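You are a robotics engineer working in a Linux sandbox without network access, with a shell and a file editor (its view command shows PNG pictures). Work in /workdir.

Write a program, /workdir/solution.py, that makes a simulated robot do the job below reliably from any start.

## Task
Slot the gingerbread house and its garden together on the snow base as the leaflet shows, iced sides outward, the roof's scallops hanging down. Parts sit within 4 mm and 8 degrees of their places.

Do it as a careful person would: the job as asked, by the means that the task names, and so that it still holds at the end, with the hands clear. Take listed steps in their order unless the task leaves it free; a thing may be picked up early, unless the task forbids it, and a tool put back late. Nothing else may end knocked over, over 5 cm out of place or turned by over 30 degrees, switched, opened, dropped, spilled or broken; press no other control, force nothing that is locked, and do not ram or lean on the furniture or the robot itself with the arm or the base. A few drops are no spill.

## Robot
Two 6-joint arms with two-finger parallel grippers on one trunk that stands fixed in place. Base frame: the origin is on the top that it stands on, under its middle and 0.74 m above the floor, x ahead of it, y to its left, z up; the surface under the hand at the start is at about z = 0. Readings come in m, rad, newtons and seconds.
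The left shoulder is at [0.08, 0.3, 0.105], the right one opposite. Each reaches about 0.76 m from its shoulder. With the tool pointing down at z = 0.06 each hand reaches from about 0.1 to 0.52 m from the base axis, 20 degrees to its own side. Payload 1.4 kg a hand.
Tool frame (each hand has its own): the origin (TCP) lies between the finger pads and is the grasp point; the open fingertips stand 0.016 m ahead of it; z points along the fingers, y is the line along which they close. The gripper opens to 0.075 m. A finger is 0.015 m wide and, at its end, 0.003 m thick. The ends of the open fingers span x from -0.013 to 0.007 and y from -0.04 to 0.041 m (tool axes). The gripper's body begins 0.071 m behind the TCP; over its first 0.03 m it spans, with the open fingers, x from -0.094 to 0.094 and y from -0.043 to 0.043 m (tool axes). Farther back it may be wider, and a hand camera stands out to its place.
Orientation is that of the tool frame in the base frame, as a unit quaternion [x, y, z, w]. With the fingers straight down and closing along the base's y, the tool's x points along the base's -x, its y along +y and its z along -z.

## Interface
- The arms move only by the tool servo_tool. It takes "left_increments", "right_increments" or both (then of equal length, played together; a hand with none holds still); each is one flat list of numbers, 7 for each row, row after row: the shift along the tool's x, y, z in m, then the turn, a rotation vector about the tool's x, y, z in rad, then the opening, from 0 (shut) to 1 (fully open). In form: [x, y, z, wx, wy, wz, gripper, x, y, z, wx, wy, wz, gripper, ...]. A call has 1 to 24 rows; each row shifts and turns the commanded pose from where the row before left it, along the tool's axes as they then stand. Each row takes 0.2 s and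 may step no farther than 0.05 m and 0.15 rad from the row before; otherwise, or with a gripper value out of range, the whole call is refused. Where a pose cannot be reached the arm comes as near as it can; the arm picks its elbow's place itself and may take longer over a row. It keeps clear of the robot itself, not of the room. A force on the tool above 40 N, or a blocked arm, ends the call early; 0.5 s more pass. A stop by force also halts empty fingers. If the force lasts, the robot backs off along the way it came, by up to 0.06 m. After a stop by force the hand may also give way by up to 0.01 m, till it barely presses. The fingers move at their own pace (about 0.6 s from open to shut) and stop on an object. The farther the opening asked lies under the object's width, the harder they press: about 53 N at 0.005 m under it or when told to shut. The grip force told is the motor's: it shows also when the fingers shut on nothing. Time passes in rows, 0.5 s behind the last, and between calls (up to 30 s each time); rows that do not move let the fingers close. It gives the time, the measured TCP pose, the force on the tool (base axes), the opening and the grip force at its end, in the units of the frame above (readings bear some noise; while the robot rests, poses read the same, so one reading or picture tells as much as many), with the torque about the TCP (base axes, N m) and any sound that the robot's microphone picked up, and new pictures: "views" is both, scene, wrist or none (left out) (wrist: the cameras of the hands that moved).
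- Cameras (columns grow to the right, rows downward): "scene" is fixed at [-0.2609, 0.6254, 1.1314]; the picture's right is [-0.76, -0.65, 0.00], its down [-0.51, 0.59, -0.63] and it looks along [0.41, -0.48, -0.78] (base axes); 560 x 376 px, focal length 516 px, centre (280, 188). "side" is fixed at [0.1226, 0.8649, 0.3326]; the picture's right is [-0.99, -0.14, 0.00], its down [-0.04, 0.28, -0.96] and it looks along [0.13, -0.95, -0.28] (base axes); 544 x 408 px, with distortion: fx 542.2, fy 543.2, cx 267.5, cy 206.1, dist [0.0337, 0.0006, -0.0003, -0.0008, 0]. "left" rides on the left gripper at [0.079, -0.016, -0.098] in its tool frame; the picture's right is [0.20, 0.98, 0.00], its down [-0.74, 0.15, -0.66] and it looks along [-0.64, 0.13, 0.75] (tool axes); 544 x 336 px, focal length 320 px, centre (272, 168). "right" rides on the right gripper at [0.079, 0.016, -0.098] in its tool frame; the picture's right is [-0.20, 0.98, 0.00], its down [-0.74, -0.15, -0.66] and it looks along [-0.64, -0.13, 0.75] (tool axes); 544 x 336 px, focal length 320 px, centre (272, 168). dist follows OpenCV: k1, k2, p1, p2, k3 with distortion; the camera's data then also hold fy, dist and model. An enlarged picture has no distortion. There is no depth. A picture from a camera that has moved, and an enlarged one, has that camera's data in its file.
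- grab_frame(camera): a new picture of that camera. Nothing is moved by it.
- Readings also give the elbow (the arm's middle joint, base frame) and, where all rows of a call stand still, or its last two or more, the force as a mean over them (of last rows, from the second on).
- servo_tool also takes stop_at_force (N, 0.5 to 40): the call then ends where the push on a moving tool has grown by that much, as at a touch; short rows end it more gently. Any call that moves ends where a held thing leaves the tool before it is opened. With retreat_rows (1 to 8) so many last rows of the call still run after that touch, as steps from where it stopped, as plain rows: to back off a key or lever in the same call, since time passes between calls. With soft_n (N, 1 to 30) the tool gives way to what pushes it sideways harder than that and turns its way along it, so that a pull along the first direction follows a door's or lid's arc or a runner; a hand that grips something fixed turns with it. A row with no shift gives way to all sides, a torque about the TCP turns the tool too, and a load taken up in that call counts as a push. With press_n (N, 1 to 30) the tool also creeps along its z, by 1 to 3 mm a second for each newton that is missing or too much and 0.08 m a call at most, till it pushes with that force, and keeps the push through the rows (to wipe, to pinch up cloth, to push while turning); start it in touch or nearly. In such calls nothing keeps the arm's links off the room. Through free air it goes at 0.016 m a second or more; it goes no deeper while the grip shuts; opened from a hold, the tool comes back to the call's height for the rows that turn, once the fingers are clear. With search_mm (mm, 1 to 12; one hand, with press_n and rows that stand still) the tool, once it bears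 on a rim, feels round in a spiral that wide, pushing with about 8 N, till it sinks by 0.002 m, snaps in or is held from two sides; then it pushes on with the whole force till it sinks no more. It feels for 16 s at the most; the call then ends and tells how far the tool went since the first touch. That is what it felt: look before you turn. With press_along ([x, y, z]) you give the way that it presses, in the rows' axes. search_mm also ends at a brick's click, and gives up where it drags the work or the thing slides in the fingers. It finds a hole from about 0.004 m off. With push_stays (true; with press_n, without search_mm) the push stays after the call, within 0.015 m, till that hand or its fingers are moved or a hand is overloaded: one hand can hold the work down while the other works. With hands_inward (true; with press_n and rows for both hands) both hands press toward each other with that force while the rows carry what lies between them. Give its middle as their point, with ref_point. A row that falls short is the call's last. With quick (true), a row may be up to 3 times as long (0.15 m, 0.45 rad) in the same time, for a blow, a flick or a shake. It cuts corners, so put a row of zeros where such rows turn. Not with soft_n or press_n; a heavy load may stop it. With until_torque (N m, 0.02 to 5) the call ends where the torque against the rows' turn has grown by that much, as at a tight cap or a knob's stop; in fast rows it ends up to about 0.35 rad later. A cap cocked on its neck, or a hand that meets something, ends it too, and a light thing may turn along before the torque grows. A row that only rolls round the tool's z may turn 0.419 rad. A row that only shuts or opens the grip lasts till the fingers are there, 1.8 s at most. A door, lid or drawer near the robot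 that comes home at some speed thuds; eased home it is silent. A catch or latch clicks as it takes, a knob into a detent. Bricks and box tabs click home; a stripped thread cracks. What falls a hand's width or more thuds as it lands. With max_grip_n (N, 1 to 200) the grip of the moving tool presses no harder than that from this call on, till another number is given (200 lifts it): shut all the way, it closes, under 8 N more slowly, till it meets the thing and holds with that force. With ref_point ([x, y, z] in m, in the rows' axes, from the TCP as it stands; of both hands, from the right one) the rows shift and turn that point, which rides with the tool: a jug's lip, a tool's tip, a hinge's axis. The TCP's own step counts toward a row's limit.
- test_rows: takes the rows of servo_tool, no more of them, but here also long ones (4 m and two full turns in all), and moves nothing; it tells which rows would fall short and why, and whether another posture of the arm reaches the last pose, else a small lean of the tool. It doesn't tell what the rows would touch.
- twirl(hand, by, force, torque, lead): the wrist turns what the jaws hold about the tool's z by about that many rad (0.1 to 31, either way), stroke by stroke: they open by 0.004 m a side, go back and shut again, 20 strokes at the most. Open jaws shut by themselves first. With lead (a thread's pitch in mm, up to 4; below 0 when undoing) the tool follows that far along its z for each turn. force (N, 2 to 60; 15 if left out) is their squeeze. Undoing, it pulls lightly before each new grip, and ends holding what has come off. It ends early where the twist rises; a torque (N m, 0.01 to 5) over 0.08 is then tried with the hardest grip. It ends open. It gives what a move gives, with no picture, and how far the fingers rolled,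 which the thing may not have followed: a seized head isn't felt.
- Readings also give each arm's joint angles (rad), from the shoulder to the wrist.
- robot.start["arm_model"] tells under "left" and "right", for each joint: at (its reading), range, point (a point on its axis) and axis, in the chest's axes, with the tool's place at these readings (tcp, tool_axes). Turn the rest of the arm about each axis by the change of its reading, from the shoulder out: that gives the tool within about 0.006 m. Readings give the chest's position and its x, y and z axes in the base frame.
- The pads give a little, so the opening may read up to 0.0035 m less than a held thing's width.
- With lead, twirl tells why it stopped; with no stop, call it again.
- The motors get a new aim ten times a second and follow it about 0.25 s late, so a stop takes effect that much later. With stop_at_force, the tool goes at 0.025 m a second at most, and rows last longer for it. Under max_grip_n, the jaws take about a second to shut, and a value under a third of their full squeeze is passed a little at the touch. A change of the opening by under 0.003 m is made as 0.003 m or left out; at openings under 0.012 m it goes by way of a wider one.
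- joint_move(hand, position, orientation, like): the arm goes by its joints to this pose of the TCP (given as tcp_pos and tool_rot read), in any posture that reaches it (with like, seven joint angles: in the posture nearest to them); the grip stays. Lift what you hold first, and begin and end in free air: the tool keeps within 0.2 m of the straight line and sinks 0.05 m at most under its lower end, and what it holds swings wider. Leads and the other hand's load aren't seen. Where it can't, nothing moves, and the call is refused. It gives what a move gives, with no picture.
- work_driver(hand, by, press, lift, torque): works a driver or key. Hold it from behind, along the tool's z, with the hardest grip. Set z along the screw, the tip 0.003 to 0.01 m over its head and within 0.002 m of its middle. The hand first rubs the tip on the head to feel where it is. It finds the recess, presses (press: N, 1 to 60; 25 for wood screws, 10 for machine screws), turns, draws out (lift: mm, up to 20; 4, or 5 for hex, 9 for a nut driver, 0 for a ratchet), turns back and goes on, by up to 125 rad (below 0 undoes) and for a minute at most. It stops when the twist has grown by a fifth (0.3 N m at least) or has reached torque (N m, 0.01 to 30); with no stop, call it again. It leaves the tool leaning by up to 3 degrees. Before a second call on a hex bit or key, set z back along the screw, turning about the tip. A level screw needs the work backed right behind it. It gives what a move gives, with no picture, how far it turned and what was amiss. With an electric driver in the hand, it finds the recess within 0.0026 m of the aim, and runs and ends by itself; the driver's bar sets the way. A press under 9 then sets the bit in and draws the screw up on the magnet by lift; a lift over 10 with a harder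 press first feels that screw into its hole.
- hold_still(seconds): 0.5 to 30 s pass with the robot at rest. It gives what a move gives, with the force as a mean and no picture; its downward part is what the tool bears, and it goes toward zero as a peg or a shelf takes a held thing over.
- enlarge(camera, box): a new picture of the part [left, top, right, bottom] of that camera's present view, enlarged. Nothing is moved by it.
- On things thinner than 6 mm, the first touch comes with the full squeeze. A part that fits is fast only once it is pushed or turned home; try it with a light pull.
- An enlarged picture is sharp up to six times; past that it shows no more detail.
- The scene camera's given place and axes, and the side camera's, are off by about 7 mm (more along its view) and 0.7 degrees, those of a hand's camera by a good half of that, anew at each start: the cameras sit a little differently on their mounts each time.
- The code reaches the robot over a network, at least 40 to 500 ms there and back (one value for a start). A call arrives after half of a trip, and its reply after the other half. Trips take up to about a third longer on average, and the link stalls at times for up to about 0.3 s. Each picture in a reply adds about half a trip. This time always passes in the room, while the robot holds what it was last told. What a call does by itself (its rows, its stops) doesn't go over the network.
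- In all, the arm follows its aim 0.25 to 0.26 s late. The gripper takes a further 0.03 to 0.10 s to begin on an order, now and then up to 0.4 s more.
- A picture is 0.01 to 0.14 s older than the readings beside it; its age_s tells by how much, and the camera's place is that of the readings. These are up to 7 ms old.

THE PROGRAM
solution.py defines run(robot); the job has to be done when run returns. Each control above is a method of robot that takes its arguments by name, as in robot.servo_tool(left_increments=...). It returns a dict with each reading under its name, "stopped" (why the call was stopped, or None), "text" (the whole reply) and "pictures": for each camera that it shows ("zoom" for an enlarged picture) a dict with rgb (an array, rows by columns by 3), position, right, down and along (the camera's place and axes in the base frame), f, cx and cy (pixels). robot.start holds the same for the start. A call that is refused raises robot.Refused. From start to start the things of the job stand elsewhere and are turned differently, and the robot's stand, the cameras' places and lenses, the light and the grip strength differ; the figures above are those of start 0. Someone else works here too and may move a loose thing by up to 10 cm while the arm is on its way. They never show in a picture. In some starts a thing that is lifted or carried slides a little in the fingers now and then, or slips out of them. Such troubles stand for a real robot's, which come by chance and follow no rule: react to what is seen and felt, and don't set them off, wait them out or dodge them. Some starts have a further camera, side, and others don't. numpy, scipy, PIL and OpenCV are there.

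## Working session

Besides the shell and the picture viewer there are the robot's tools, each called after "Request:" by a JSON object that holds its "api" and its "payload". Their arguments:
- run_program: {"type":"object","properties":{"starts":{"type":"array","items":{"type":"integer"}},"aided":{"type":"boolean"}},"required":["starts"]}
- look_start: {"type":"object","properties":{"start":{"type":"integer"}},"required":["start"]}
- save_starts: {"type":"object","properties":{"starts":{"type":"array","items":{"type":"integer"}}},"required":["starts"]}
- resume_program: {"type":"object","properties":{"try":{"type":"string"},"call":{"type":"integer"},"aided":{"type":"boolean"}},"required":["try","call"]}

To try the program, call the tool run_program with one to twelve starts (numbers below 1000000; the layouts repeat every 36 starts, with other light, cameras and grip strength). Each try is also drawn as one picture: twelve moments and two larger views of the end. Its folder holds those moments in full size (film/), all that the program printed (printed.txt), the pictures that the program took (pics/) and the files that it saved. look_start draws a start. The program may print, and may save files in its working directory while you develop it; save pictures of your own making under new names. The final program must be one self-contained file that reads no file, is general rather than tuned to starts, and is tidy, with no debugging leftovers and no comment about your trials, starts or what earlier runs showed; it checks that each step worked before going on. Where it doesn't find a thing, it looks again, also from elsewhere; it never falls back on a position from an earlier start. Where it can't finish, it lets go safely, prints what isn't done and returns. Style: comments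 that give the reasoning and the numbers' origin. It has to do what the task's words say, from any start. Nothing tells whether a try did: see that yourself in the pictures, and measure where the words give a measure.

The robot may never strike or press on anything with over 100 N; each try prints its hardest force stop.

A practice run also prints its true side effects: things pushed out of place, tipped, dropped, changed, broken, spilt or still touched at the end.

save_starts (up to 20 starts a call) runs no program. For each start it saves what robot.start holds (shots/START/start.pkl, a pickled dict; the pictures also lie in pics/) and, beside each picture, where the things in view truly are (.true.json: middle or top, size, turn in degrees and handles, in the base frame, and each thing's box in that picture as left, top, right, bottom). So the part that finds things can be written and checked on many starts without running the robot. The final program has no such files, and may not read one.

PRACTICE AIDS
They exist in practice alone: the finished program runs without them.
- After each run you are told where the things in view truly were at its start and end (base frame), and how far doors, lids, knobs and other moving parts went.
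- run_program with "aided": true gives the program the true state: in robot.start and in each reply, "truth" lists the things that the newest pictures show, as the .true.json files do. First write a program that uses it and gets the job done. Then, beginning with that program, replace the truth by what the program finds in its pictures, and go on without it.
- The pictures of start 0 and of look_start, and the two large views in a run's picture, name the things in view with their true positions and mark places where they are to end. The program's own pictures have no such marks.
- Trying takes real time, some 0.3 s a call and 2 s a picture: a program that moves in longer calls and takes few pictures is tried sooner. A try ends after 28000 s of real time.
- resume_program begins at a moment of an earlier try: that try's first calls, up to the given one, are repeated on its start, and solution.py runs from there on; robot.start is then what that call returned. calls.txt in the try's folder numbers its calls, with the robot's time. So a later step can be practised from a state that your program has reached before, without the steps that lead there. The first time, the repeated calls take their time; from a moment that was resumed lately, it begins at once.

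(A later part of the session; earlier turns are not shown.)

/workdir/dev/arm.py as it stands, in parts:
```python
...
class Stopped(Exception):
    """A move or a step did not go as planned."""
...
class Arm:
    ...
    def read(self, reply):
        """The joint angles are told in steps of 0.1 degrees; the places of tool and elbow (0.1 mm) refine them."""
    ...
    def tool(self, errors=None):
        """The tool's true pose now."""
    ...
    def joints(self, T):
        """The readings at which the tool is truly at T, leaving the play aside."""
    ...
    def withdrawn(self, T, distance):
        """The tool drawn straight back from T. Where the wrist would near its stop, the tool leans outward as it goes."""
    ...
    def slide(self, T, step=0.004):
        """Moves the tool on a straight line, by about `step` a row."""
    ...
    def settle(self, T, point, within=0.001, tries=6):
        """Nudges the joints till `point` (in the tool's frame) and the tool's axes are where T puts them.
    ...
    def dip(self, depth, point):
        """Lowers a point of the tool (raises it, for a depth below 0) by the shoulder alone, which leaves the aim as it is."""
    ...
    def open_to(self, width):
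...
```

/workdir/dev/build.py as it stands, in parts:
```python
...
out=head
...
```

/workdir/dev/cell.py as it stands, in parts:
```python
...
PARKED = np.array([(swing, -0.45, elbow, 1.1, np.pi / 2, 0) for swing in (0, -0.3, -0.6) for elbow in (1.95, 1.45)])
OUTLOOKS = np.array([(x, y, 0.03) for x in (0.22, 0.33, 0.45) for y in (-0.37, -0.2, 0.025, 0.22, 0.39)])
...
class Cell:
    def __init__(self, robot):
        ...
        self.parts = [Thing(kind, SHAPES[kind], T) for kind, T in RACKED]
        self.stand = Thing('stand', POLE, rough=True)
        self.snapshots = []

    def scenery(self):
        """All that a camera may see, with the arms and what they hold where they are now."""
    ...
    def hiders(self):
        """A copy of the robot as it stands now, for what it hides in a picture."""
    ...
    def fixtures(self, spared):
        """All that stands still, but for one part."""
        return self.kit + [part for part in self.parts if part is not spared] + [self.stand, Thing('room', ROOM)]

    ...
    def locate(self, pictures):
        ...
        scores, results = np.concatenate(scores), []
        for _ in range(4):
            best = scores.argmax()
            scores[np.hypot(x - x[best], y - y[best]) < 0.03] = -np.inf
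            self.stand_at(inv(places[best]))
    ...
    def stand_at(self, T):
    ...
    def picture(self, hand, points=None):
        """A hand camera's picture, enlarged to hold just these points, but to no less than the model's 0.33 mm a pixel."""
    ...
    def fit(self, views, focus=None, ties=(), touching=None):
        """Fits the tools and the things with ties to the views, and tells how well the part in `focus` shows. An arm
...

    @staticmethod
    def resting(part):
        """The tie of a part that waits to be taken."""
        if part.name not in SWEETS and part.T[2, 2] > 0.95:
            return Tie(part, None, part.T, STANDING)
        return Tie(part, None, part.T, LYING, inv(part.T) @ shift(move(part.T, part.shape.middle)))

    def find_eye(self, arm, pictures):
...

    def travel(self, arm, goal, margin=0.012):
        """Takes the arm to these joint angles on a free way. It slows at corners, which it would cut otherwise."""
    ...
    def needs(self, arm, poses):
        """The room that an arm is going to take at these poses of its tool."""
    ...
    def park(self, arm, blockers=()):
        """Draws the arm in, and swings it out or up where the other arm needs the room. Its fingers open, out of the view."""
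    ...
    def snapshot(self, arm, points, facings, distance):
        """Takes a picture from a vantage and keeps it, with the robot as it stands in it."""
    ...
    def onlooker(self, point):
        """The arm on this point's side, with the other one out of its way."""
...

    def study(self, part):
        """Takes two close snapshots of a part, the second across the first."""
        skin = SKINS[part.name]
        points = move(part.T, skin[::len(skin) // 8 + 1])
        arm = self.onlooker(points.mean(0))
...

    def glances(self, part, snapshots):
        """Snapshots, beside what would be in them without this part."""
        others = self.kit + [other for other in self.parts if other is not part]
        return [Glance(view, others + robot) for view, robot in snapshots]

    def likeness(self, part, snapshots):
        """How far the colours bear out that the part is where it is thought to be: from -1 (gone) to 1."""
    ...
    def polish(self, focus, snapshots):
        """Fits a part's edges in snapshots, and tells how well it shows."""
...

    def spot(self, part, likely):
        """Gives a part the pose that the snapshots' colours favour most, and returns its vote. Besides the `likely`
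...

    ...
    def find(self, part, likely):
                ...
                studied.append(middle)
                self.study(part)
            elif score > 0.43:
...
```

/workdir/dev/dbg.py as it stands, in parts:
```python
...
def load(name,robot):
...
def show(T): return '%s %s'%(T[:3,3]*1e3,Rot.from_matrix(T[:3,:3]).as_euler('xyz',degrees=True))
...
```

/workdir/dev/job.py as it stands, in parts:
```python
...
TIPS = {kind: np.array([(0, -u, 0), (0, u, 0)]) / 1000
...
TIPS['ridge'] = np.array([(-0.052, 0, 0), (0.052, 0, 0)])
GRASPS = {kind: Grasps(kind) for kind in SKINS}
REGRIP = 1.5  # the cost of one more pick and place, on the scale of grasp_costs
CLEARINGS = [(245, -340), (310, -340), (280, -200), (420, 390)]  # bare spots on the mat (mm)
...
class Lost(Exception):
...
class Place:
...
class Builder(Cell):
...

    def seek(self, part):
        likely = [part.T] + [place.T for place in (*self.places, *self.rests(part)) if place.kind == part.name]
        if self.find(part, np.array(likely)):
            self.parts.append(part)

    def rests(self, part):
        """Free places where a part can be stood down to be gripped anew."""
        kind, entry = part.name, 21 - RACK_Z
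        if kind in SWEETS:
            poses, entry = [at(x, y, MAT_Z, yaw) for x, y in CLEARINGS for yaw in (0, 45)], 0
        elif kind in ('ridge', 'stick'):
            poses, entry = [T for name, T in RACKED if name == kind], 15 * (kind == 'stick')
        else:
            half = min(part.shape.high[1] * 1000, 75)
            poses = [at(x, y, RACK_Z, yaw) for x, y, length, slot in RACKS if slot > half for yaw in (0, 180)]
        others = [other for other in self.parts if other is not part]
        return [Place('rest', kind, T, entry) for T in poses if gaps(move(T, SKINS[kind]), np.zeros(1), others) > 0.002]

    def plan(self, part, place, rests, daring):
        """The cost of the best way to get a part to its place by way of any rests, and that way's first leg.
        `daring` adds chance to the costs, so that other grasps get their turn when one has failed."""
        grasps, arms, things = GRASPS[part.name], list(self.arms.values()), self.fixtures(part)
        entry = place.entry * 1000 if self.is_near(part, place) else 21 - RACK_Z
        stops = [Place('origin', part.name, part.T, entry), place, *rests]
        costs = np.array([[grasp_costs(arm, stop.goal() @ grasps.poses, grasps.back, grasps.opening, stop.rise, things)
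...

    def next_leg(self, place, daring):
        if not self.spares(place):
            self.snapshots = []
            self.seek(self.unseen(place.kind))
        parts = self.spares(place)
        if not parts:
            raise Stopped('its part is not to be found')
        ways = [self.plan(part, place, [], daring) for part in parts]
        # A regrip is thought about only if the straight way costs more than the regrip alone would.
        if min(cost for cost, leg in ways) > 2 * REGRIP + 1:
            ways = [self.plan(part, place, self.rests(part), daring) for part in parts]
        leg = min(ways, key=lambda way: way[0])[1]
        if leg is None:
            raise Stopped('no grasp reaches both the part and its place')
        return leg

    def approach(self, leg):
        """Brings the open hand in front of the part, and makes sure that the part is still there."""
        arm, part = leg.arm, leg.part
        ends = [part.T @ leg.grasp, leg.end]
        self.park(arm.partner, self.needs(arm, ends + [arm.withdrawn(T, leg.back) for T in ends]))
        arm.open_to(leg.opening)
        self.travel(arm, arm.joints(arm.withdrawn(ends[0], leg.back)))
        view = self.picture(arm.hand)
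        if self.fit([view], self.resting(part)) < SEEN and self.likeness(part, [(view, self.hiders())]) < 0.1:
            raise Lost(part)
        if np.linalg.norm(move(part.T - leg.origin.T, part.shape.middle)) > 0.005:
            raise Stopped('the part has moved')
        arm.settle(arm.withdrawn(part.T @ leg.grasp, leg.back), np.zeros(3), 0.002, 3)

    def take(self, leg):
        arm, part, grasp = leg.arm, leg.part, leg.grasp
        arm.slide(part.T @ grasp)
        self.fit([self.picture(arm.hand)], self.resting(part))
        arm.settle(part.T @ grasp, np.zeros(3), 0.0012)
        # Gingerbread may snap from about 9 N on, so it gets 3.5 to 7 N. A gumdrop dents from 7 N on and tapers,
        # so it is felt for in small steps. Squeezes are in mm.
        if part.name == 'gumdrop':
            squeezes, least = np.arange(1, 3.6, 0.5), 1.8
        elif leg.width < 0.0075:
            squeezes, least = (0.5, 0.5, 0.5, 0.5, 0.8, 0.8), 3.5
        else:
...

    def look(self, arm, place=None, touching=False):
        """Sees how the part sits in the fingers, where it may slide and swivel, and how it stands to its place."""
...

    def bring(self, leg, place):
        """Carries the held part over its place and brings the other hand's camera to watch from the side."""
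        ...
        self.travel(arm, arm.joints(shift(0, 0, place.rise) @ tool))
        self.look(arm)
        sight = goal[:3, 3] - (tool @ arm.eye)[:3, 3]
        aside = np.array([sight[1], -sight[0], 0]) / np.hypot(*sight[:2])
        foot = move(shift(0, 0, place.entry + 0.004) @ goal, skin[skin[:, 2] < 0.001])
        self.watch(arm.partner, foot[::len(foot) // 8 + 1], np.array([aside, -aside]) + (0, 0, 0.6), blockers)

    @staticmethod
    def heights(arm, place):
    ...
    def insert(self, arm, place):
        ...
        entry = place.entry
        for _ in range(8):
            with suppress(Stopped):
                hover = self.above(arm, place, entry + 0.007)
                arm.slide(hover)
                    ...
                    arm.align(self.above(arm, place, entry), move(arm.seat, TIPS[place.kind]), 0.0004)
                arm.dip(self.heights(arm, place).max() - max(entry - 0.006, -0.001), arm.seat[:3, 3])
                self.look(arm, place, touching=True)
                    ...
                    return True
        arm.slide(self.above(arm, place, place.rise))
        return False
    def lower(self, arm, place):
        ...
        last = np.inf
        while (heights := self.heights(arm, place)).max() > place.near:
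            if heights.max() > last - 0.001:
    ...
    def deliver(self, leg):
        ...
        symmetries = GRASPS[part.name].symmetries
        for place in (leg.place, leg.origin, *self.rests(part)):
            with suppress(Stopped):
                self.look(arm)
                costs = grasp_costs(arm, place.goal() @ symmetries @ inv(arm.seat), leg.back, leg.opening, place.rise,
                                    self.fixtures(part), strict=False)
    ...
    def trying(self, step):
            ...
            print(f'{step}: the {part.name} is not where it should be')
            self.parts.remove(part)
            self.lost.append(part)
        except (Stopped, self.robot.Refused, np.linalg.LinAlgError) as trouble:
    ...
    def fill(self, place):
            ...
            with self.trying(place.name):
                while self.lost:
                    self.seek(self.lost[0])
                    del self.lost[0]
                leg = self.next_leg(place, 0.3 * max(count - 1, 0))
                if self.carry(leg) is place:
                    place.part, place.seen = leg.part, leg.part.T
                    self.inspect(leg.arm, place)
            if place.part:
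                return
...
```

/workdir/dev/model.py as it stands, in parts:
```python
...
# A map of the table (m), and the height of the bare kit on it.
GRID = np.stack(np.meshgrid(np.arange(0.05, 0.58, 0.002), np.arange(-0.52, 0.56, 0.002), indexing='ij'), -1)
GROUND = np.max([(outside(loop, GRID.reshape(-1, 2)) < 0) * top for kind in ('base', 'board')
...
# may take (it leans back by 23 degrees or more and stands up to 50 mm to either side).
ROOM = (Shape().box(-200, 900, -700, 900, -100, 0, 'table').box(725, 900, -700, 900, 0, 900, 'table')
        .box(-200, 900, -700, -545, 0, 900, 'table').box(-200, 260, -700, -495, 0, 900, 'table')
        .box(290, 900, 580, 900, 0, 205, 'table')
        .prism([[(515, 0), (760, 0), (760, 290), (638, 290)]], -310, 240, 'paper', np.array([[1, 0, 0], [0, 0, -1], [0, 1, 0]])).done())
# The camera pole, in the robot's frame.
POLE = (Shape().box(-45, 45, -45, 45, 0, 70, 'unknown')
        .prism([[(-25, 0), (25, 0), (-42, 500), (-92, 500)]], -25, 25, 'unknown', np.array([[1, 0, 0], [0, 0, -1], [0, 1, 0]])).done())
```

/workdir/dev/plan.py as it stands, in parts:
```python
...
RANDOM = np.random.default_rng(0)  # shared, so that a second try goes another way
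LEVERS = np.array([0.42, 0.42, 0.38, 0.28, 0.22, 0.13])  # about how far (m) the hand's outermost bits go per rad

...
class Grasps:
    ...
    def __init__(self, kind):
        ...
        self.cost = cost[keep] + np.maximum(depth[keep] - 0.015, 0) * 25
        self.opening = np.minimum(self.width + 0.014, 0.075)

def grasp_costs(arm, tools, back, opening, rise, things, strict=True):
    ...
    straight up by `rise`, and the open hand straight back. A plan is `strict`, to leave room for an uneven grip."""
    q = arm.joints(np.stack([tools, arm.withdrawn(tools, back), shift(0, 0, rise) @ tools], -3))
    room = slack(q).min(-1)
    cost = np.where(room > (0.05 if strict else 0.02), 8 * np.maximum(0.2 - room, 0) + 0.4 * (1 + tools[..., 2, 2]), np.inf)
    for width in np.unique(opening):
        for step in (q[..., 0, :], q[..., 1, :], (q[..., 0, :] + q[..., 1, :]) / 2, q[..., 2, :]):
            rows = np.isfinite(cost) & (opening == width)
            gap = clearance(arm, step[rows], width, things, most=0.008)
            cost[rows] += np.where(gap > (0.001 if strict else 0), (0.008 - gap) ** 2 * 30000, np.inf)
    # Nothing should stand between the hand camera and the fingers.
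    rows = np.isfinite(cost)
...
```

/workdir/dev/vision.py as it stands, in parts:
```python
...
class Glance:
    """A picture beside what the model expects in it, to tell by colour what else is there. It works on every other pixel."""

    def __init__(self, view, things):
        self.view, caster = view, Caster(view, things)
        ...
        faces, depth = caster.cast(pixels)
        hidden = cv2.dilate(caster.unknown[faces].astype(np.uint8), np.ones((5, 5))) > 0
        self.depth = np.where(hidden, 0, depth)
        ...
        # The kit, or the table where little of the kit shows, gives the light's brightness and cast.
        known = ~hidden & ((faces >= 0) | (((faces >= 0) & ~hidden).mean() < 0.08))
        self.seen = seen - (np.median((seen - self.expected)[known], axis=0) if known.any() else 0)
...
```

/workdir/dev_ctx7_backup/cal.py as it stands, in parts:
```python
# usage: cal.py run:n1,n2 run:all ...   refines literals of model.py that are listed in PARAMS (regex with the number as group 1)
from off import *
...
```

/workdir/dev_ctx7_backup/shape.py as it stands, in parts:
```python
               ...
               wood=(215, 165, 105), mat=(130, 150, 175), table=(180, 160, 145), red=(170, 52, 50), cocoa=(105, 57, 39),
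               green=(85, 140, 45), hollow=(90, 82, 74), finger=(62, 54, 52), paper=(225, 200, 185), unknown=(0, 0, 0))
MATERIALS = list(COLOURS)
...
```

View /workdir/start0/pics/000_scene.png

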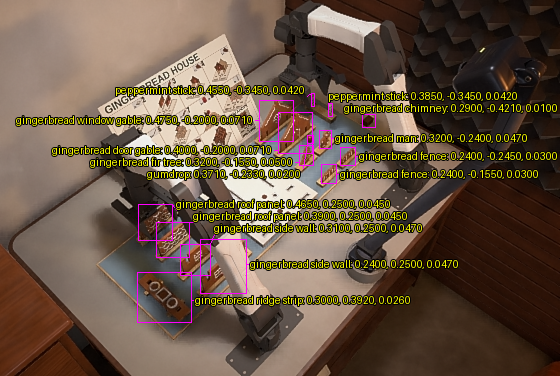

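```bash
cd /workdir; cp -r dev dev_ctx8_backup; cd dev; python3 - <<'E'
import re
def sub(f,a,b):
    s=open(f).read(); assert s.count(a)==1,(f,a,s.count(a)); open(f,'w').write(s.replace(a,b))
sub('model.py','''ROOM = (Shape().box(-200, 900, -700, 900, -100, 0, 'table').box(725, 900, -700, 900, 0, 900, 'table')
        .box(-200, 900, -700, -545, 0, 900, 'table').box(-200, 260, -700, -495, 0, 900, 'table')
        .box(290, 900, 580, 900, 0, 205, 'table')
        .prism([[(515, 0), (760, 0), (760, 290), (638, 290)]], -310, 240, 'paper', np.array([[1, 0, 0], [0, 0, -1], [0, 1, 0]])).done())''',
'''UPRIGHT = np.array([[1, 0, 0], [0, 0, -1], [0, 1, 0]])  # the frame of an outline in x and z
ROOM = (Shape().box(-50, 720, -505, 540, -100, 0, 'table').box(725, 900, -700, 900, 0, 900, 'unknown')
        .box(-200, 900, -700, -545, 0, 900, 'unknown').box(-200, 260, -700, -495, 0, 900, 'unknown')
        .box(290, 900, 580, 900, 0, 205, 'unknown')
        .prism([[(515, 0), (760, 0), (760, 290), (638, 290)]], -310, 240, 'unknown', UPRIGHT).done())''')
sub('model.py',"-25, 25, 'unknown', np.array([[1, 0, 0], [0, 0, -1], [0, 1, 0]])).done())","-25, 25, 'unknown', UPRIGHT).done())")
sub('model.py',"np.arange(0.05, 0.58, 0.002), np.arange(-0.52, 0.56, 0.002)","np.arange(0.07, 0.58, 0.002), np.arange(-0.5, 0.53, 0.002)")
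sub('shape.py'," paper=(225, 200, 185),","")
sub('vision.py','''    """A picture beside what the model expects in it, to tell by colour what else is there. It works on every other pixel."""
''','''    """A picture beside what the model expects in it, to tell by colour what else is there. It works on every other pixel.
    The first of the things is the room. What lies beyond it, or has no known colour, is left out."""
''')
sub('vision.py','''        hidden = cv2.dilate(caster.unknown[faces].astype(np.uint8), np.ones((5, 5))) > 0''','''        hidden = cv2.dilate((caster.unknown[faces] | (faces < 0)).astype(np.uint8), np.ones((5, 5))) > 0''')
sub('vision.py','''        known = ~hidden & ((faces >= 0) | (((faces >= 0) & ~hidden).mean() < 0.08))''','''        kit = ~hidden & (caster.owners[faces] > 0)
        known = kit if kit.mean() > 0.08 else ~hidden''')
sub('cell.py','''        self.stand = Thing('stand', POLE, rough=True)
''','''        self.stand, self.room = Thing('stand', POLE, rough=True), Thing('room', ROOM)
''')
sub('cell.py',"[self.stand, Thing('room', ROOM)]","[self.stand, self.room]")
sub('cell.py','''        others = self.kit + [other for other in self.parts if other is not part]
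        return [Glance''','''        others = [self.room] + self.kit + [other for other in self.parts if other is not part]
        return [Glance''')
s=open('cell.py').read()
i=s.index('    def spot(self')
s=s[:i]+'''    def spot(self, part, likely, allowed):
        """The pose that the snapshots' colours favour most for a part, and its vote. Besides the `likely` poses it is
        tried all over the table, standing and lying, and then ever closer to the three best spots.
        `allowed` tells for points of the table whether the part's middle may be there."""
        glances, shape = self.glances(part, self.snapshots), part.shape
        attitudes = turn(1, np.array([0, 0.5, -0.5]) * np.pi) @ shift(-shape.middle)

        def tried(draws, attitude, count):
            spots = shape.spots(count)
            poses = grounded(shift(draws * (1, 1, 0)) @ turn(2, draws[:, 2]) @ attitudes[attitude], spots[0])
            return poses, vote(glances, spots, poses) - ~allowed(draws[:, :2])
        points = GRID[::3, ::3].reshape(-1, 2)
        scores = tried(np.c_[points, RANDOM.uniform(-np.pi, np.pi, len(points))], RANDOM.integers(0, 3, len(points)), 30)[1]
        found = list(zip(vote(glances, shape.spots(80), likely) + 0.05 - ~allowed(move(likely, shape.middle)[:, :2]), likely))
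        for _ in range(3):
            best, attitude = np.r_[points[scores.argmax()], 0], RANDOM.integers(0, 3, 3000)
            scores[np.linalg.norm(points - best[:2], axis=1) < 0.03] = -2
            reach = np.array([0.4 * np.ptp(shape.corners)] * 2 + [np.pi])
            for narrowing in (1, 0.25, 0.08):
                draws = best + narrowing * reach * RANDOM.uniform(-1, 1, (len(attitude), 3))
                poses, votes = tried(draws, attitude, 80)
                best, attitude = draws[votes.argmax()], np.full(400, attitude[votes.argmax()])
            found.append((votes.max(), poses[votes.argmax()]))
        return max(found, key=lambda entry: entry[0])

    def find(self, part, likely):
        """Looks for a part from more and more outlooks, the nearest first. Whatever has its colours is studied closely,
        and is believed only if it has its edges too: the board's rim or a shadow may get a good vote."""
        last = part.T
        outlooks = sorted(OUTLOOKS, key=lambda point: np.linalg.norm(point - last[:3, 3]))
        ruled_out = np.zeros((0, 2))
        while outlooks and len(ruled_out) < 6:
            score, T = self.spot(part, likely, lambda points: (cdist(points, ruled_out) > 0.015).all(1))
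            if score > 0.25:
                middle = move(T, part.shape.middle)[None, :2]
                self.study(part.name, T)
                score, part.T = self.spot(part, likely, lambda points: cdist(points, middle)[:, 0] < 0.03)
                if score > 0.15 and self.polish(self.resting(part), self.snapshots[-2:]) > SEEN:
                    return True
                part.T, ruled_out = last, np.vstack([ruled_out, middle])
            else:
                point = outlooks.pop(0)
                self.snapshot(self.onlooker(point), point[None], [(0, 0, 1)], (0.25, 0.4))
        return False
'''
open('cell.py','w').write(s)
sub('cell.py','''    def study(self, part):
        """Takes two close snapshots of a part, the second across the first."""
        skin = SKINS[part.name]
        points = move(part.T, skin[::len(skin) // 8 + 1])''','''    def study(self, kind, T):
        """Takes two close snapshots of where a part should be, the second across the first."""
        points = move(T, SKINS[kind][::len(SKINS[kind]) // 8 + 1])''')
E
cat > /tmp/t6.py <<'E'
import sys,warnings; sys.path.insert(0,'/workdir/dev'); warnings.simplefilter('ignore')
from off import *
TR={0:((290,-421),(371,-233),(486,-354)),2:((335,-372),(288,-248),(352,-187)),16:((183,-174),(490,-404),(363,-297))}
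for s in (0,2,16):
    n,(c,)=load(f'/workdir/runs/050_start{s}/c_00.pkl',FakeRobot());c.room=Thing('room',ROOM)
    print(s,TR[s],len(c.snapshots),[p.name for p in c.lost])
    for kind in SWEETS:
        part=c.unseen(kind);ruled=np.zeros((0,2))
        for k in range(2):
            t=time.time();score,T=c.spot(part,np.array([part.T]),lambda points:(cdist(points,ruled)>0.015).all(1))
            m=move(T,part.shape.middle);ruled=np.vstack([ruled,m[:2]])
            if k==0: T0=T
            part.T=T;sh=c.polish(c.resting(part),c.snapshots)
            print('  ',kind,'%.2f'%score,m*1e3,show(T),'share %.2f'%sh,move(part.T,part.shape.middle)*1e3,'%.1fs'%(time.time()-t))
        part.T=T0;c.parts.append(part)
E
python3 /tmp/t6.py
```

```text
0 ((290, -421), (371, -233), (486, -354)) 10 ['gumdrop', 'gumdrop', 'chimney']Traceback (most recent call last):
  File "/tmp/t6.py", line 10, in <module>
    t=time.time();score,T=c.spot(part,np.array([part.T]),lambda points:(cdist(points,ruled)>0.015).all(1))
                          ~~~~~~^^^^^^^^^^^^^^^^^^^^^^^^^^^^^^^^^^^^^^^^^^^^^^^^^^^^^^^^^^^^^^^^^^^^^^^^^^
  File "/workdir/dev/cell.py", line 265, in spot
    glances, shape = self.glances(part, self.snapshots), part.shape
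                     ~~~~~~~~~~~~^^^^^^^^^^^^^^^^^^^^^^
  File "/workdir/dev/cell.py", line 246, in glances
    return [Glance(view, others + robot) for view, robot in snapshots]
            ~~~~~~^^^^^^^^^^^^^^^^^^^^^^
  File "/workdir/dev/vision.py", line 352, in __init__
    self.view, caster = view, Caster(view, things)
                              ~~~~~~^^^^^^^^^^^^^^
  File "/workdir/dev/vision.py", line 68, in __init__
    colours.append(LOG_COLOUR[shape.materials] + np.log(0.6 + 0.4 * np.sqrt(np.maximum(up, 0)) + 0.15 * np.minimum(up, 0))[:, None])
                   ~~~~~~~~~~^^^^^^^^^^^^^^^^^
IndexError: index 14 is out of bounds for axis 0 with size 14
```

```bash
cd /workdir/dev; python3 - <<'E'
s=open('/tmp/t6.py').read()
s=s.replace("c.room=Thing('room',ROOM)\n","c.room=Thing('room',ROOM)\n    for v,rb in c.snapshots:\n        for t in rb: t.shape.materials=np.minimum(t.shape.materials,UNKNOWN)\n")
open('/tmp/t6.py','w').write(s)
E
python3 /tmp/t6.py
```

```text
0 ((290, -421), (371, -233), (486, -354)) 10 ['gumdrop', 'gumdrop', 'chimney']
   gumdrop 0.69 [ 371.  -234.1   19.5] [ 371.  -234.1    9. ] [ 0.   0.  35.3] share 0.62 [ 370.8 -233.9   19.1] 3.4s
   gumdrop 0.56 [ 487.3 -352.8   19.5] [ 487.3 -352.8    9. ] [  0.   0. 124.] share 0.72 [ 484.3 -353.7   19.4] 3.5s
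   gumdrop 0.56 [ 488.  -353.2   19.5] [ 488.  -353.2    9. ] [  0.   0. 121.] share 0.73 [ 484.5 -353.7   19.3] 3.4s
   gumdrop 0.22 [ 496.6 -366.9   17. ] [ 505.3 -372.6   17. ] [-33.4 -90.    0. ] share 0.06 [ 496.6 -366.9   17. ] 3.8s
   chimney 0.37 [ 286.4 -418.4   18. ] [ 286.4 -418.4    0. ] [  0.    0.  -82.4] share 0.08 [ 286.4 -418.4   18. ] 3.8s
   chimney 0.37 [ 283.3 -434.3   18. ] [ 283.3 -434.3    0. ] [  0.    0.  -83.4] share 0.15 [ 283.3 -434.3   18. ] 3.9s
2 ((335, -372), (288, -248), (352, -187)) 10 ['gumdrop', 'gumdrop', 'chimney']
   gumdrop 0.66 [ 351.4 -188.4   19.5] [ 351.4 -188.4    9. ] [ 0.   0.  37.4] share 0.57 [ 351.3 -187.7   19.2] 3.5s
   gumdrop 0.64 [ 288.5 -247.    19.5] [ 288.5 -247.     9. ] [ 0.   0.  36.5] share 0.75 [ 287.8 -247.8   19.3] 4.3s
   gumdrop 0.64 [ 288.5 -247.4   19.5] [ 288.5 -247.4    9. ] [ 0.   0.  62.5] share 0.57 [ 288.  -247.9   19.1] 3.6s
   gumdrop 0.25 [ 333.5 -365.5   19.5] [ 333.5 -365.5    9. ] [ 0.   0.  50.9] share 0.20 [ 333.5 -365.5   19.5] 3.9s
   chimney 0.53 [ 337.  -371.5   27. ] [ 337.  -371.5    9. ] [  0.    0.  -91.5] share 0.81 [ 335.1 -371.6   26.9] 4.3s
   chimney 0.47 [ 366.1 -265.2   18.9] [ 366.  -247.2   18.9] [89.5 90.   0. ] share 0.02 [ 366.1 -265.2   18.9] 6.4s
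16 ((183, -174), (490, -404), (363, -297)) 10 ['gumdrop', 'gumdrop', 'chimney']
   gumdrop 0.78 [ 362.5 -296.7   19.5] [ 362.5 -296.7    9. ] [ 0.   0.  14.8] share 0.82 [ 362.8 -297.4   18.9] 3.6s
   gumdrop 0.59 [ 490.1 -403.8   10.5] [ 490.1 -403.8    0. ] [ 0.   0.  38.1] share 0.79 [ 490.5 -404.1   10.5] 3.5s
   gumdrop 0.56 [ 491.8 -405.4   10.5] [ 491.8 -405.4    0. ] [  0.    0.  103.4] share 0.76 [ 490.7 -404.4   10.5] 3.5s
   gumdrop 0.39 [ 478.8 -397.7   19.5] [ 478.8 -397.7    9. ] [0.  0.  1.2] share 0.41 [ 481.1 -399.2   19.6] 3.9s
   chimney 0.49 [ 180.6 -173.     9.9] [ 198.2 -176.7    9.9] [-167.9   90.     0. ] share 0.83 [ 182.1 -173.4    9.8] 4.3s
   chimney 0.46 [ 192.6 -182.5   17.8] [ 175.3 -187.5   17.8] [-16.2  90.    0. ] share 0.30 [ 192.6 -182.5   17.8] 5.6s
```

```bash
cd /workdir/dev; cat > /tmp/t7.py <<'E'
import sys,warnings; sys.path.insert(0,'/workdir/dev'); warnings.simplefilter('ignore')
from off import *
n,(c,)=load(f'/workdir/runs/050_start0/c_00.pkl',FakeRobot());c.room=Thing('room',ROOM)
ims=[]
for v,rb in c.snapshots:
    px,z=v.project(np.array([.29,-.421,.01]))
    if z>0 and (px>0).all() and (px<v.size).all():
        im=np.pad(v.rgb,((50,50),(50,50),(0,0)));x,y=px.astype(int)
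        ims.append(cv2.resize(np.ascontiguousarray(im[y:y+100,x:x+100,::-1]),None,fx=3,fy=3))
sheet(ims,4,'/tmp/a.png',1)
E
python3 /tmp/t7.py; grep -h -A12 chimney ../shots/0/pics/*scene.true.json | head -30 | tr -d '\n ' | cut -c1-600
```

```text
{"time_s":0.0,"things":[{"name":"gingerbreadsidewall","centre":[0.24,0.25,0.047],"size":[0.14,0.007,0.07],"yaw":-90.0,"tilt":0,"foot_top_z":[0.012,0.082],"box":[200,239,246,293]},{"name":"gingerbreadsidewall","centre":[0.31,0.25,0.047],"size":[0.14,0.007,0.07],"yaw":-90.0,"tilt":0,"foot_top_z":[0.012,0.082],"box":[180,244,210,275]},{"name":"gingerbreaddoorgable","centre":[0.4,-0.2,0.071],"size":[0.148,0.007,0.118],"yaw":-90.0,"tilt":0,"foot_top_z":[0.012,0.13],"box":[278,112,312,153]},{"name":"gingerbreadwindowgable","centre":[0.475,-0.2,0.071],"size":[0.148,0.007,0.118],"yaw":-90.0,"tilt":0,"
```

View /tmp/a.png

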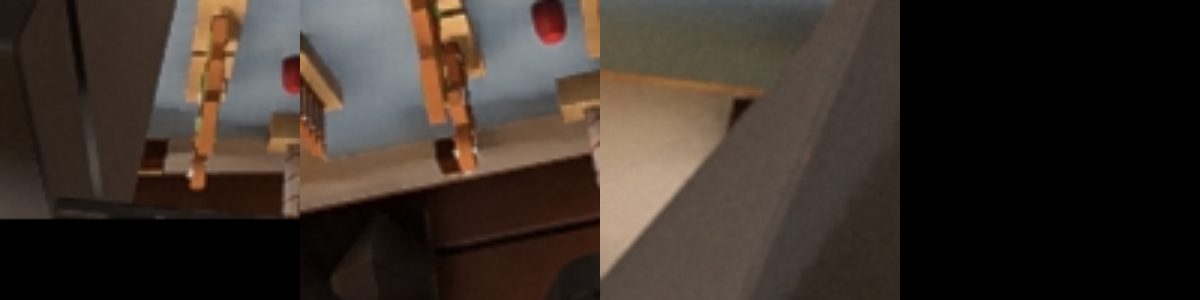

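```bash
cd /workdir/dev; cat > /tmp/ed.py <<'E'
def sub(f,a,b):
    f='/workdir/dev/'+f
    s=open(f).read(); assert s.count(a)==1,(f,a,s.count(a)); open(f,'w').write(s.replace(a,b))
def between(f,a,b,new):
    f='/workdir/dev/'+f
    s=open(f).read(); assert s.count(a)==1,(f,a,s.count(a)); i=s.index(a); j=s.index(b,i) if b else len(s)
    open(f,'w').write(s[:i]+new+s[j:])
E
python3 - <<'E'
import sys; sys.path.insert(0,'/tmp')
from ed import *
sub('cell.py','''        ruled_out = np.zeros((0, 2))
''','''        ruled_out = np.zeros((0, 2))
        if not self.snapshots:
            self.study(part.name, last)
''')
sub('plan.py','''        for step in (q[..., 0, :], q[..., 1, :], (q[..., 0, :] + q[..., 1, :]) / 2, q[..., 2, :]):
            rows = np.isfinite(cost) & (opening == width)
            gap = clearance(arm, step[rows], width, things, most=0.008)
            cost[rows] += np.where(gap > (0.001 if strict else 0), (0.008 - gap) ** 2 * 30000, np.inf)
''','''        for step, shut in ((there, 0), (there, LEEWAY), (withdrawn, 0), ((there + withdrawn) / 2, 0), (risen, LEEWAY)):
            rows = np.isfinite(cost) & (opening == width)
            gap = clearance(arm, step[rows], width - shut, things, most=0.008)
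            cost[rows] += np.where(gap > (0.001 if strict else 0), (0.008 - gap) ** 2 * 25000, np.inf)
''')
sub('plan.py','''    q = arm.joints(np.stack([tools, arm.withdrawn(tools, back), shift(0, 0, rise) @ tools], -3))
    room = slack(q).min(-1)
''','''    there, withdrawn, risen = q = arm.joints(np.array([tools, arm.withdrawn(tools, back), shift(0, 0, rise) @ tools]))
    room = slack(q).min(0)
''')
sub('plan.py',"self.opening = np.minimum(self.width + 0.014, 0.075)","self.opening = self.width + LEEWAY")
sub('plan.py',"LEVERS = np","LEEWAY = 0.014  # the open fingers are this much wider than what they are to take\nLEVERS = np")
sub('job.py',"GRASPS = {","SUNK = dict(stick=15, ridge=0, gumdrop=0, chimney=0)  # how deep (mm) a part sits in its rack; the plates by 9 mm\nGRASPS = {")
between('job.py','    def seek(self','    def plan(self','''    def seek(self, part):
        """Finds a part anew. Its last place counts as taken till the search is over."""
        likely = [part.T] + [place.T for place in (*self.places, *self.rests(part)) if place.kind == part.name]
        found = self.find(part, np.array(likely))
        self.parts = [other for other in self.parts if other is not part] + [part] * found

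    def rests(self, part):
        """Free places where a part can be stood down to be gripped anew."""
        kind = part.name
        if kind in SWEETS:
            poses = [at(x, y, MAT_Z, yaw) for x, y in CLEARINGS for yaw in (0, 45)]
        elif kind == 'ridge':  # across two of the long racks
            poses = [at(x, y, 21, yaw) for x, y in ((275, 230), (427, 230), (437, -190)) for yaw in (-25, 0, 25)]
        elif kind == 'stick':
            poses = [T for name, T in RACKED if name == kind]
        else:
            half = min(part.shape.high[1] * 1000, 75)
            poses = [at(x, y, RACK_Z, yaw) for x, y, length, slot in RACKS if slot > half for yaw in (0, 180)]
        others = [other for other in self.parts if other is not part]
        return [Place('rest', kind, T, SUNK.get(kind, 9)) for T in poses if gaps(move(T, SKINS[kind]), np.zeros(1), others) > 0.002]

''')
sub('job.py',"else 21 - RACK_Z\n","else SUNK.get(part.name, 9)\n")
between('job.py','    def next_leg(self','    def take(self','''    def next_leg(self, place, daring):
        """The next pick and place toward filling this place, or None if there is no part or no way."""
        while self.lost:
            self.seek(self.lost[0])
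            del self.lost[0]
        if not self.spares(place):
            self.snapshots = []
            self.seek(self.unseen(place.kind))
        ways = [self.plan(part, place, [], daring) for part in self.spares(place)]
        # A regrip is thought about only if the straight way costs more than the regrip alone would.
        if all(cost > 2 * REGRIP + 1 for cost, leg in ways):
            ways = [self.plan(part, place, self.rests(part), daring) for part in self.spares(place)]
        return min(ways, key=lambda way: way[0])[1] if ways else None

    def approach(self, leg):
        """Brings the open hand in front of the part, and makes sure that the part is still there."""
        arm, part = leg.arm, leg.part
        ends = [part.T @ leg.grasp, leg.end]
        self.park(arm.partner, self.needs(arm, ends + [arm.withdrawn(T, leg.back) for T in ends]))
        arm.open_to(leg.opening)
        self.travel(arm, arm.joints(arm.withdrawn(ends[0], leg.back)))
        view = self.picture(arm.hand)
        # A plate that is seen edge-on shows little of itself, so only a vote against it counts.
        least = 0.1 if part.name in SWEETS else -0.05
        if self.fit([view], self.resting(part)) < SEEN and self.likeness(part, [(view, self.hiders())]) < least:
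            raise Lost(part)
        if np.linalg.norm(move(part.T - leg.origin.T, part.shape.middle)) > 0.005:
            raise Stopped('the part has moved')
        arm.settle(arm.withdrawn(part.T @ leg.grasp, leg.back), np.zeros(3), 0.002, 3)

''')
sub('job.py','''        arm.slide(part.T @ grasp)
''','''        arm.slide(part.T @ grasp)
        if np.linalg.norm((arm.tool() - part.T @ grasp)[:3, 3]) > 0.007:
            raise Stopped('the hand is held up')
''')
sub('job.py','''        elif leg.width < 0.0075:
''','''        elif part.name == 'stick':
            squeezes, least = (1.7, 1.7, 2.5), 3.5
        elif leg.width < 0.0075:
''')
sub('job.py','''so it is felt for in small steps. Squeezes are in mm.''','''so it is felt for in small steps. A stick is hard. Squeezes are in mm.''')
between('job.py','    def look(self','    def bring(self','''    def look(self, arm, place, slip=0.001, touching=False):
        """Sees how the held part sits in the fingers, where it may slide by about `slip` and swivel, and how it stands to
        its place. That takes both hands' cameras, as one alone can't tell a slide along its line of sight."""
        self.scenery()
        part = arm.held
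        views = self.pictures(arm, np.vstack([move(T, SKINS[part.name]) for T in (part.T, place.goal())]))
        focus = Tie(part, arm.body, arm.seat, [slip, 0.0003, slip, 0.004, 20 * slip, 0.004], inv(arm.seat))
        if self.fit(views, focus, place.ties(), arm if touching else None) < SEEN and arm.squeeze < 1:
            raise Lost(part)

''')
sub('job.py','''        self.look(arm)
        sight =''','''        sight =''')
sub('job.py','''(0, 0, 0.6), blockers)
''','''(0, 0, 0.6), blockers)
        self.look(arm, place, 0.002)
''')
sub('job.py','''    @staticmethod
    def heights(arm, place):
        """How far the tips of the held part are above their places."""
        tips = TIPS[place.kind]
        return (move(arm.tool() @ arm.seat, tips) - move(place.goal(), tips))[:, 2]
''','''    @staticmethod
    def misses(arm, place):
        """How far the tips of the held part are beside their places, and how far above them."""
        tips = TIPS[place.kind]
        x, y, z = (move(arm.tool() @ arm.seat, tips) - move(place.goal(), tips)).T
        return np.hypot(x, y), z
''')
between('job.py',"                arm.dip(self.heights","        arm.slide(self.above(arm, place, place.rise))",'''                arm.dip(self.misses(arm, place)[1].max() - max(entry - 0.006, -0.001), arm.seat[:3, 3])
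                self.look(arm, place, touching=True)
                aside, heights = self.misses(arm, place)
                # Being lower than the rim proves the aim. Without a slot, the aim itself has to be seen.
                if heights.max() < max(entry - 0.0015, place.near) and (entry or aside.max() < 0.0017) and self.lower(arm, place):
                    return True
''')
sub('job.py',"(heights := self.heights(arm, place))","(heights := self.misses(arm, place)[1])")
sub('job.py',"for _ in range(8):\n            with suppress(Stopped):\n                hover","for _ in range(4):\n            with suppress(Stopped):\n                hover")
sub('job.py','''        for place in (leg.place, leg.origin, *self.rests(part)):
            with suppress(Stopped):
                self.look(arm)
''','''        for place in (leg.place, leg.place, leg.origin, leg.origin, *self.rests(part)[:3]):
            with suppress(Stopped):
''')
sub('job.py',"self.study(part)","self.study(part.name, part.T)")
sub('job.py','''            self.parts.remove(part)
''','')
between('job.py',"                while self.lost:\n                    self.seek","                if self.carry(leg)",'''                leg = self.next_leg(place, 0.3 * max(count - 1, 0))
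                if not leg:
                    print(f'{place.name}: no part was found that a hand can take there')
                    return
''')
E
cat > /tmp/t3.py <<'E'
import sys,warnings; sys.path.insert(0,'/workdir/dev'); warnings.simplefilter('ignore')
from off import *
FakeRobot.Refused=KeyError
def go(sx,sy):
    r=FakeRobot();r.start=pickle.load(open(f'/workdir/shots/0/start.pkl','rb'))
    c=Builder(r);c.stand_at(shift(sx/1e3,sy/1e3,0))
    for hand,arm in c.arms.items(): arm.q=PARKED[0].copy()
    c.lost=[]
    c.parts+= [Thing('chimney',SHAPES['chimney'],at(290,-421,10,30)@turn(1,np.pi/2)@shift(0,0,-.018)),Thing('gumdrop',SHAPES['gumdrop'],at(371,-233,9)),Thing('gumdrop',SHAPES['gumdrop'],at(486,-354,9))]
    pl=c.plan;costs=[]
    def plan(*a):
        r=pl(*a);costs.append(r);return r
    c.plan=plan
    out=[];t=time.time()
    for p in c.places:
        s=p.name+':'
        for k in range(4):
            leg=c.next_leg(p,0)
            if not leg: s+='NONE';part=c.spares(p)[0];part.T=p.T;p.part=part;p.seen=p.T;break
            s+=leg.arm.hand[0]+'%.1f'%[x for x,l in costs if l is leg][0]
            leg.part.T=leg.end@inv(leg.grasp)
            if leg.place is p: p.part=leg.part;p.seen=leg.part.T;break
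            s+='(%d,%d)'%tuple(leg.part.T[:2,3]*1e3)
        out.append(s)
    print((sx,sy),'%.0fs'%(time.time()-t),' | '.join(out),flush=True)
for a in sys.argv[1:]: go(*map(int,a.split(',')))
E
python3 /tmp/t3.py 0,0 50,100 0,100 & python3 /tmp/t3.py 0,-50 50,0 50,-50; wait
```

```text
(0, -50) 183s left wall:l1.5 | right wall:l1.6 | window gable:r5.0(240,250)l2.6 | door gable:l1.7 | left roof:l4.6 | right roof:l3.6 | ridge:l4.0 | back gumdrop:r5.1(245,-340)r3.6 | front gumdrop:r5.8(280,-200)l3.1 | chimney:r3.0 | left stick:r1.6 | right stick:r1.5 | tree:l1.7 | man:r1.6 | left fence:l3.0 | right fence:r2.3
(0, 0) 183s left wall:l1.5 | right wall:l1.5 | window gable:r5.8(475,-200)r2.1 | door gable:r1.6 | left roof:l3.7(310,250)r2.2 | right roof:l3.4 | ridge:l5.5 | back gumdrop:r5.2(245,-340)r3.7 | front gumdrop:r6.1(245,-340)r3.3 | chimney:r3.0 | left stick:r1.6 | right stick:r1.5 | tree:r1.6 | man:r1.6 | left fence:l3.0 | right fence:r2.3
(50, 100) 64s left wall:r1.5 | right wall:l1.6 | window gable:r2.5 | door gable:r2.4 | left roof:r1.7 | right roof:l3.4 | ridge:l5.1 | back gumdrop:r2.8 | front gumdrop:r5.0 | chimney:r4.0 | left stick:r1.6 | right stick:r1.5 | tree:r1.6 | man:r1.6 | left fence:r2.3 | right fence:r2.3
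(0, 100) 72s left wall:r1.6 | right wall:l1.8 | window gable:r3.1 | door gable:r2.4 | left roof:r2.5 | right roof:l3.4 | ridge:l5.7(275,230)r4.0 | back gumdrop:r4.5(245,-340)r3.0 | front gumdrop:r4.8 | chimney:r3.9 | left stick:r1.6 | right stick:r1.5 | tree:r1.6 | man:r1.6 | left fence:r2.3 | right fence:r2.3
(50, 0) 148s left wall:l1.5 | right wall:l1.6 | window gable:r4.2(475,-200)r1.7 | door gable:r1.6 | left roof:l3.7(310,250)r2.2 | right roof:l3.4 | ridge:l4.1 | back gumdrop:r4.7(245,-340)r3.2 | front gumdrop:r5.6 | chimney:r3.0 | left stick:r1.6 | right stick:r1.5 | tree:r1.6 | man:r1.6 | left fence:r2.5 | right fence:r2.3
(50, -50) 46s left wall:l1.5 | right wall:l2.1 | window gable:r4.6(475,-200)r1.7 | door gable:r1.6 | left roof:l3.3(400,-200)r1.6 | right roof:l3.4 | ridge:l3.4 | back gumdrop:r4.8(280,-200)l3.3 | front gumdrop:r5.4(280,-200)l2.8 | chimney:r3.0 | left stick:r1.6 | right stick:r1.5 | tree:l1.6 | man:r1.6 | left fence:l3.0 | right fence:r2.3
```

```bash
cd /workdir/dev; env | grep -i "thread\|OMP"; cat > /tmp/t5.py <<'E'
import sys,warnings; sys.path.insert(0,'/workdir/dev'); warnings.simplefilter('ignore')
from off import *
n,(c,)=load('/workdir/runs/050_start2/c_06.pkl',FakeRobot());c.room=Thing('room',ROOM);c.lost=[]
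p=c.places[6]
for k in range(3):
    t=time.time();leg=c.next_leg(p,0)
    print(p.name,leg.arm.hand,show(leg.part.T),'->',leg.place.name,show(leg.place.T),'grasp',show(leg.grasp),'%.1fs'%(time.time()-t))
    leg.part.T=leg.end@inv(leg.grasp)
    if leg.place is p: break
E
python3 /tmp/t5.py; time OPENBLAS_NUM_THREADS=1 python3 /tmp/t3.py 0,0; time python3 /tmp/t3.py 0,0
```

```text
ridge left [300. 392.  19.] [0. 0. 0.] -> rest [275. 230.  21.] [0. 0. 0.] grasp [ 0. -0. 12.] [180.   0. 180.] 1.7s
ridge right [275. 230.  21.] [0. 0. 0.] -> ridge [395.   25.  133.3] [0. 0. 0.] grasp [-3.4  0.  16.6] [180.  15. 180.] 0.4s
(0, 0) 47s left wall:l1.5 | right wall:l1.5 | window gable:r5.8(475,-200)r2.1 | door gable:r1.6 | left roof:l3.7(310,250)r2.2 | right roof:l3.4 | ridge:l5.5 | back gumdrop:r5.2(245,-340)r3.7 | front gumdrop:r6.1(245,-340)r3.3 | chimney:r3.0 | left stick:r1.6 | right stick:r1.5 | tree:r1.6 | man:r1.6 | left fence:l3.0 | right fence:r2.3
(0, 0) 46s left wall:l1.5 | right wall:l1.5 | window gable:r5.8(475,-200)r2.1 | door gable:r1.6 | left roof:l3.7(310,250)r2.2 | right roof:l3.4 | ridge:l5.5 | back gumdrop:r5.2(245,-340)r3.7 | front gumdrop:r6.1(245,-340)r3.3 | chimney:r3.0 | left stick:r1.6 | right stick:r1.5 | tree:r1.6 | man:r1.6 | left fence:l3.0 | right fence:r2.3
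real	0m47.972s
user	0m46.220s
sys	0m1.744s

real	0m47.773s
user	1m28.854s
sys	0m1.862s
```

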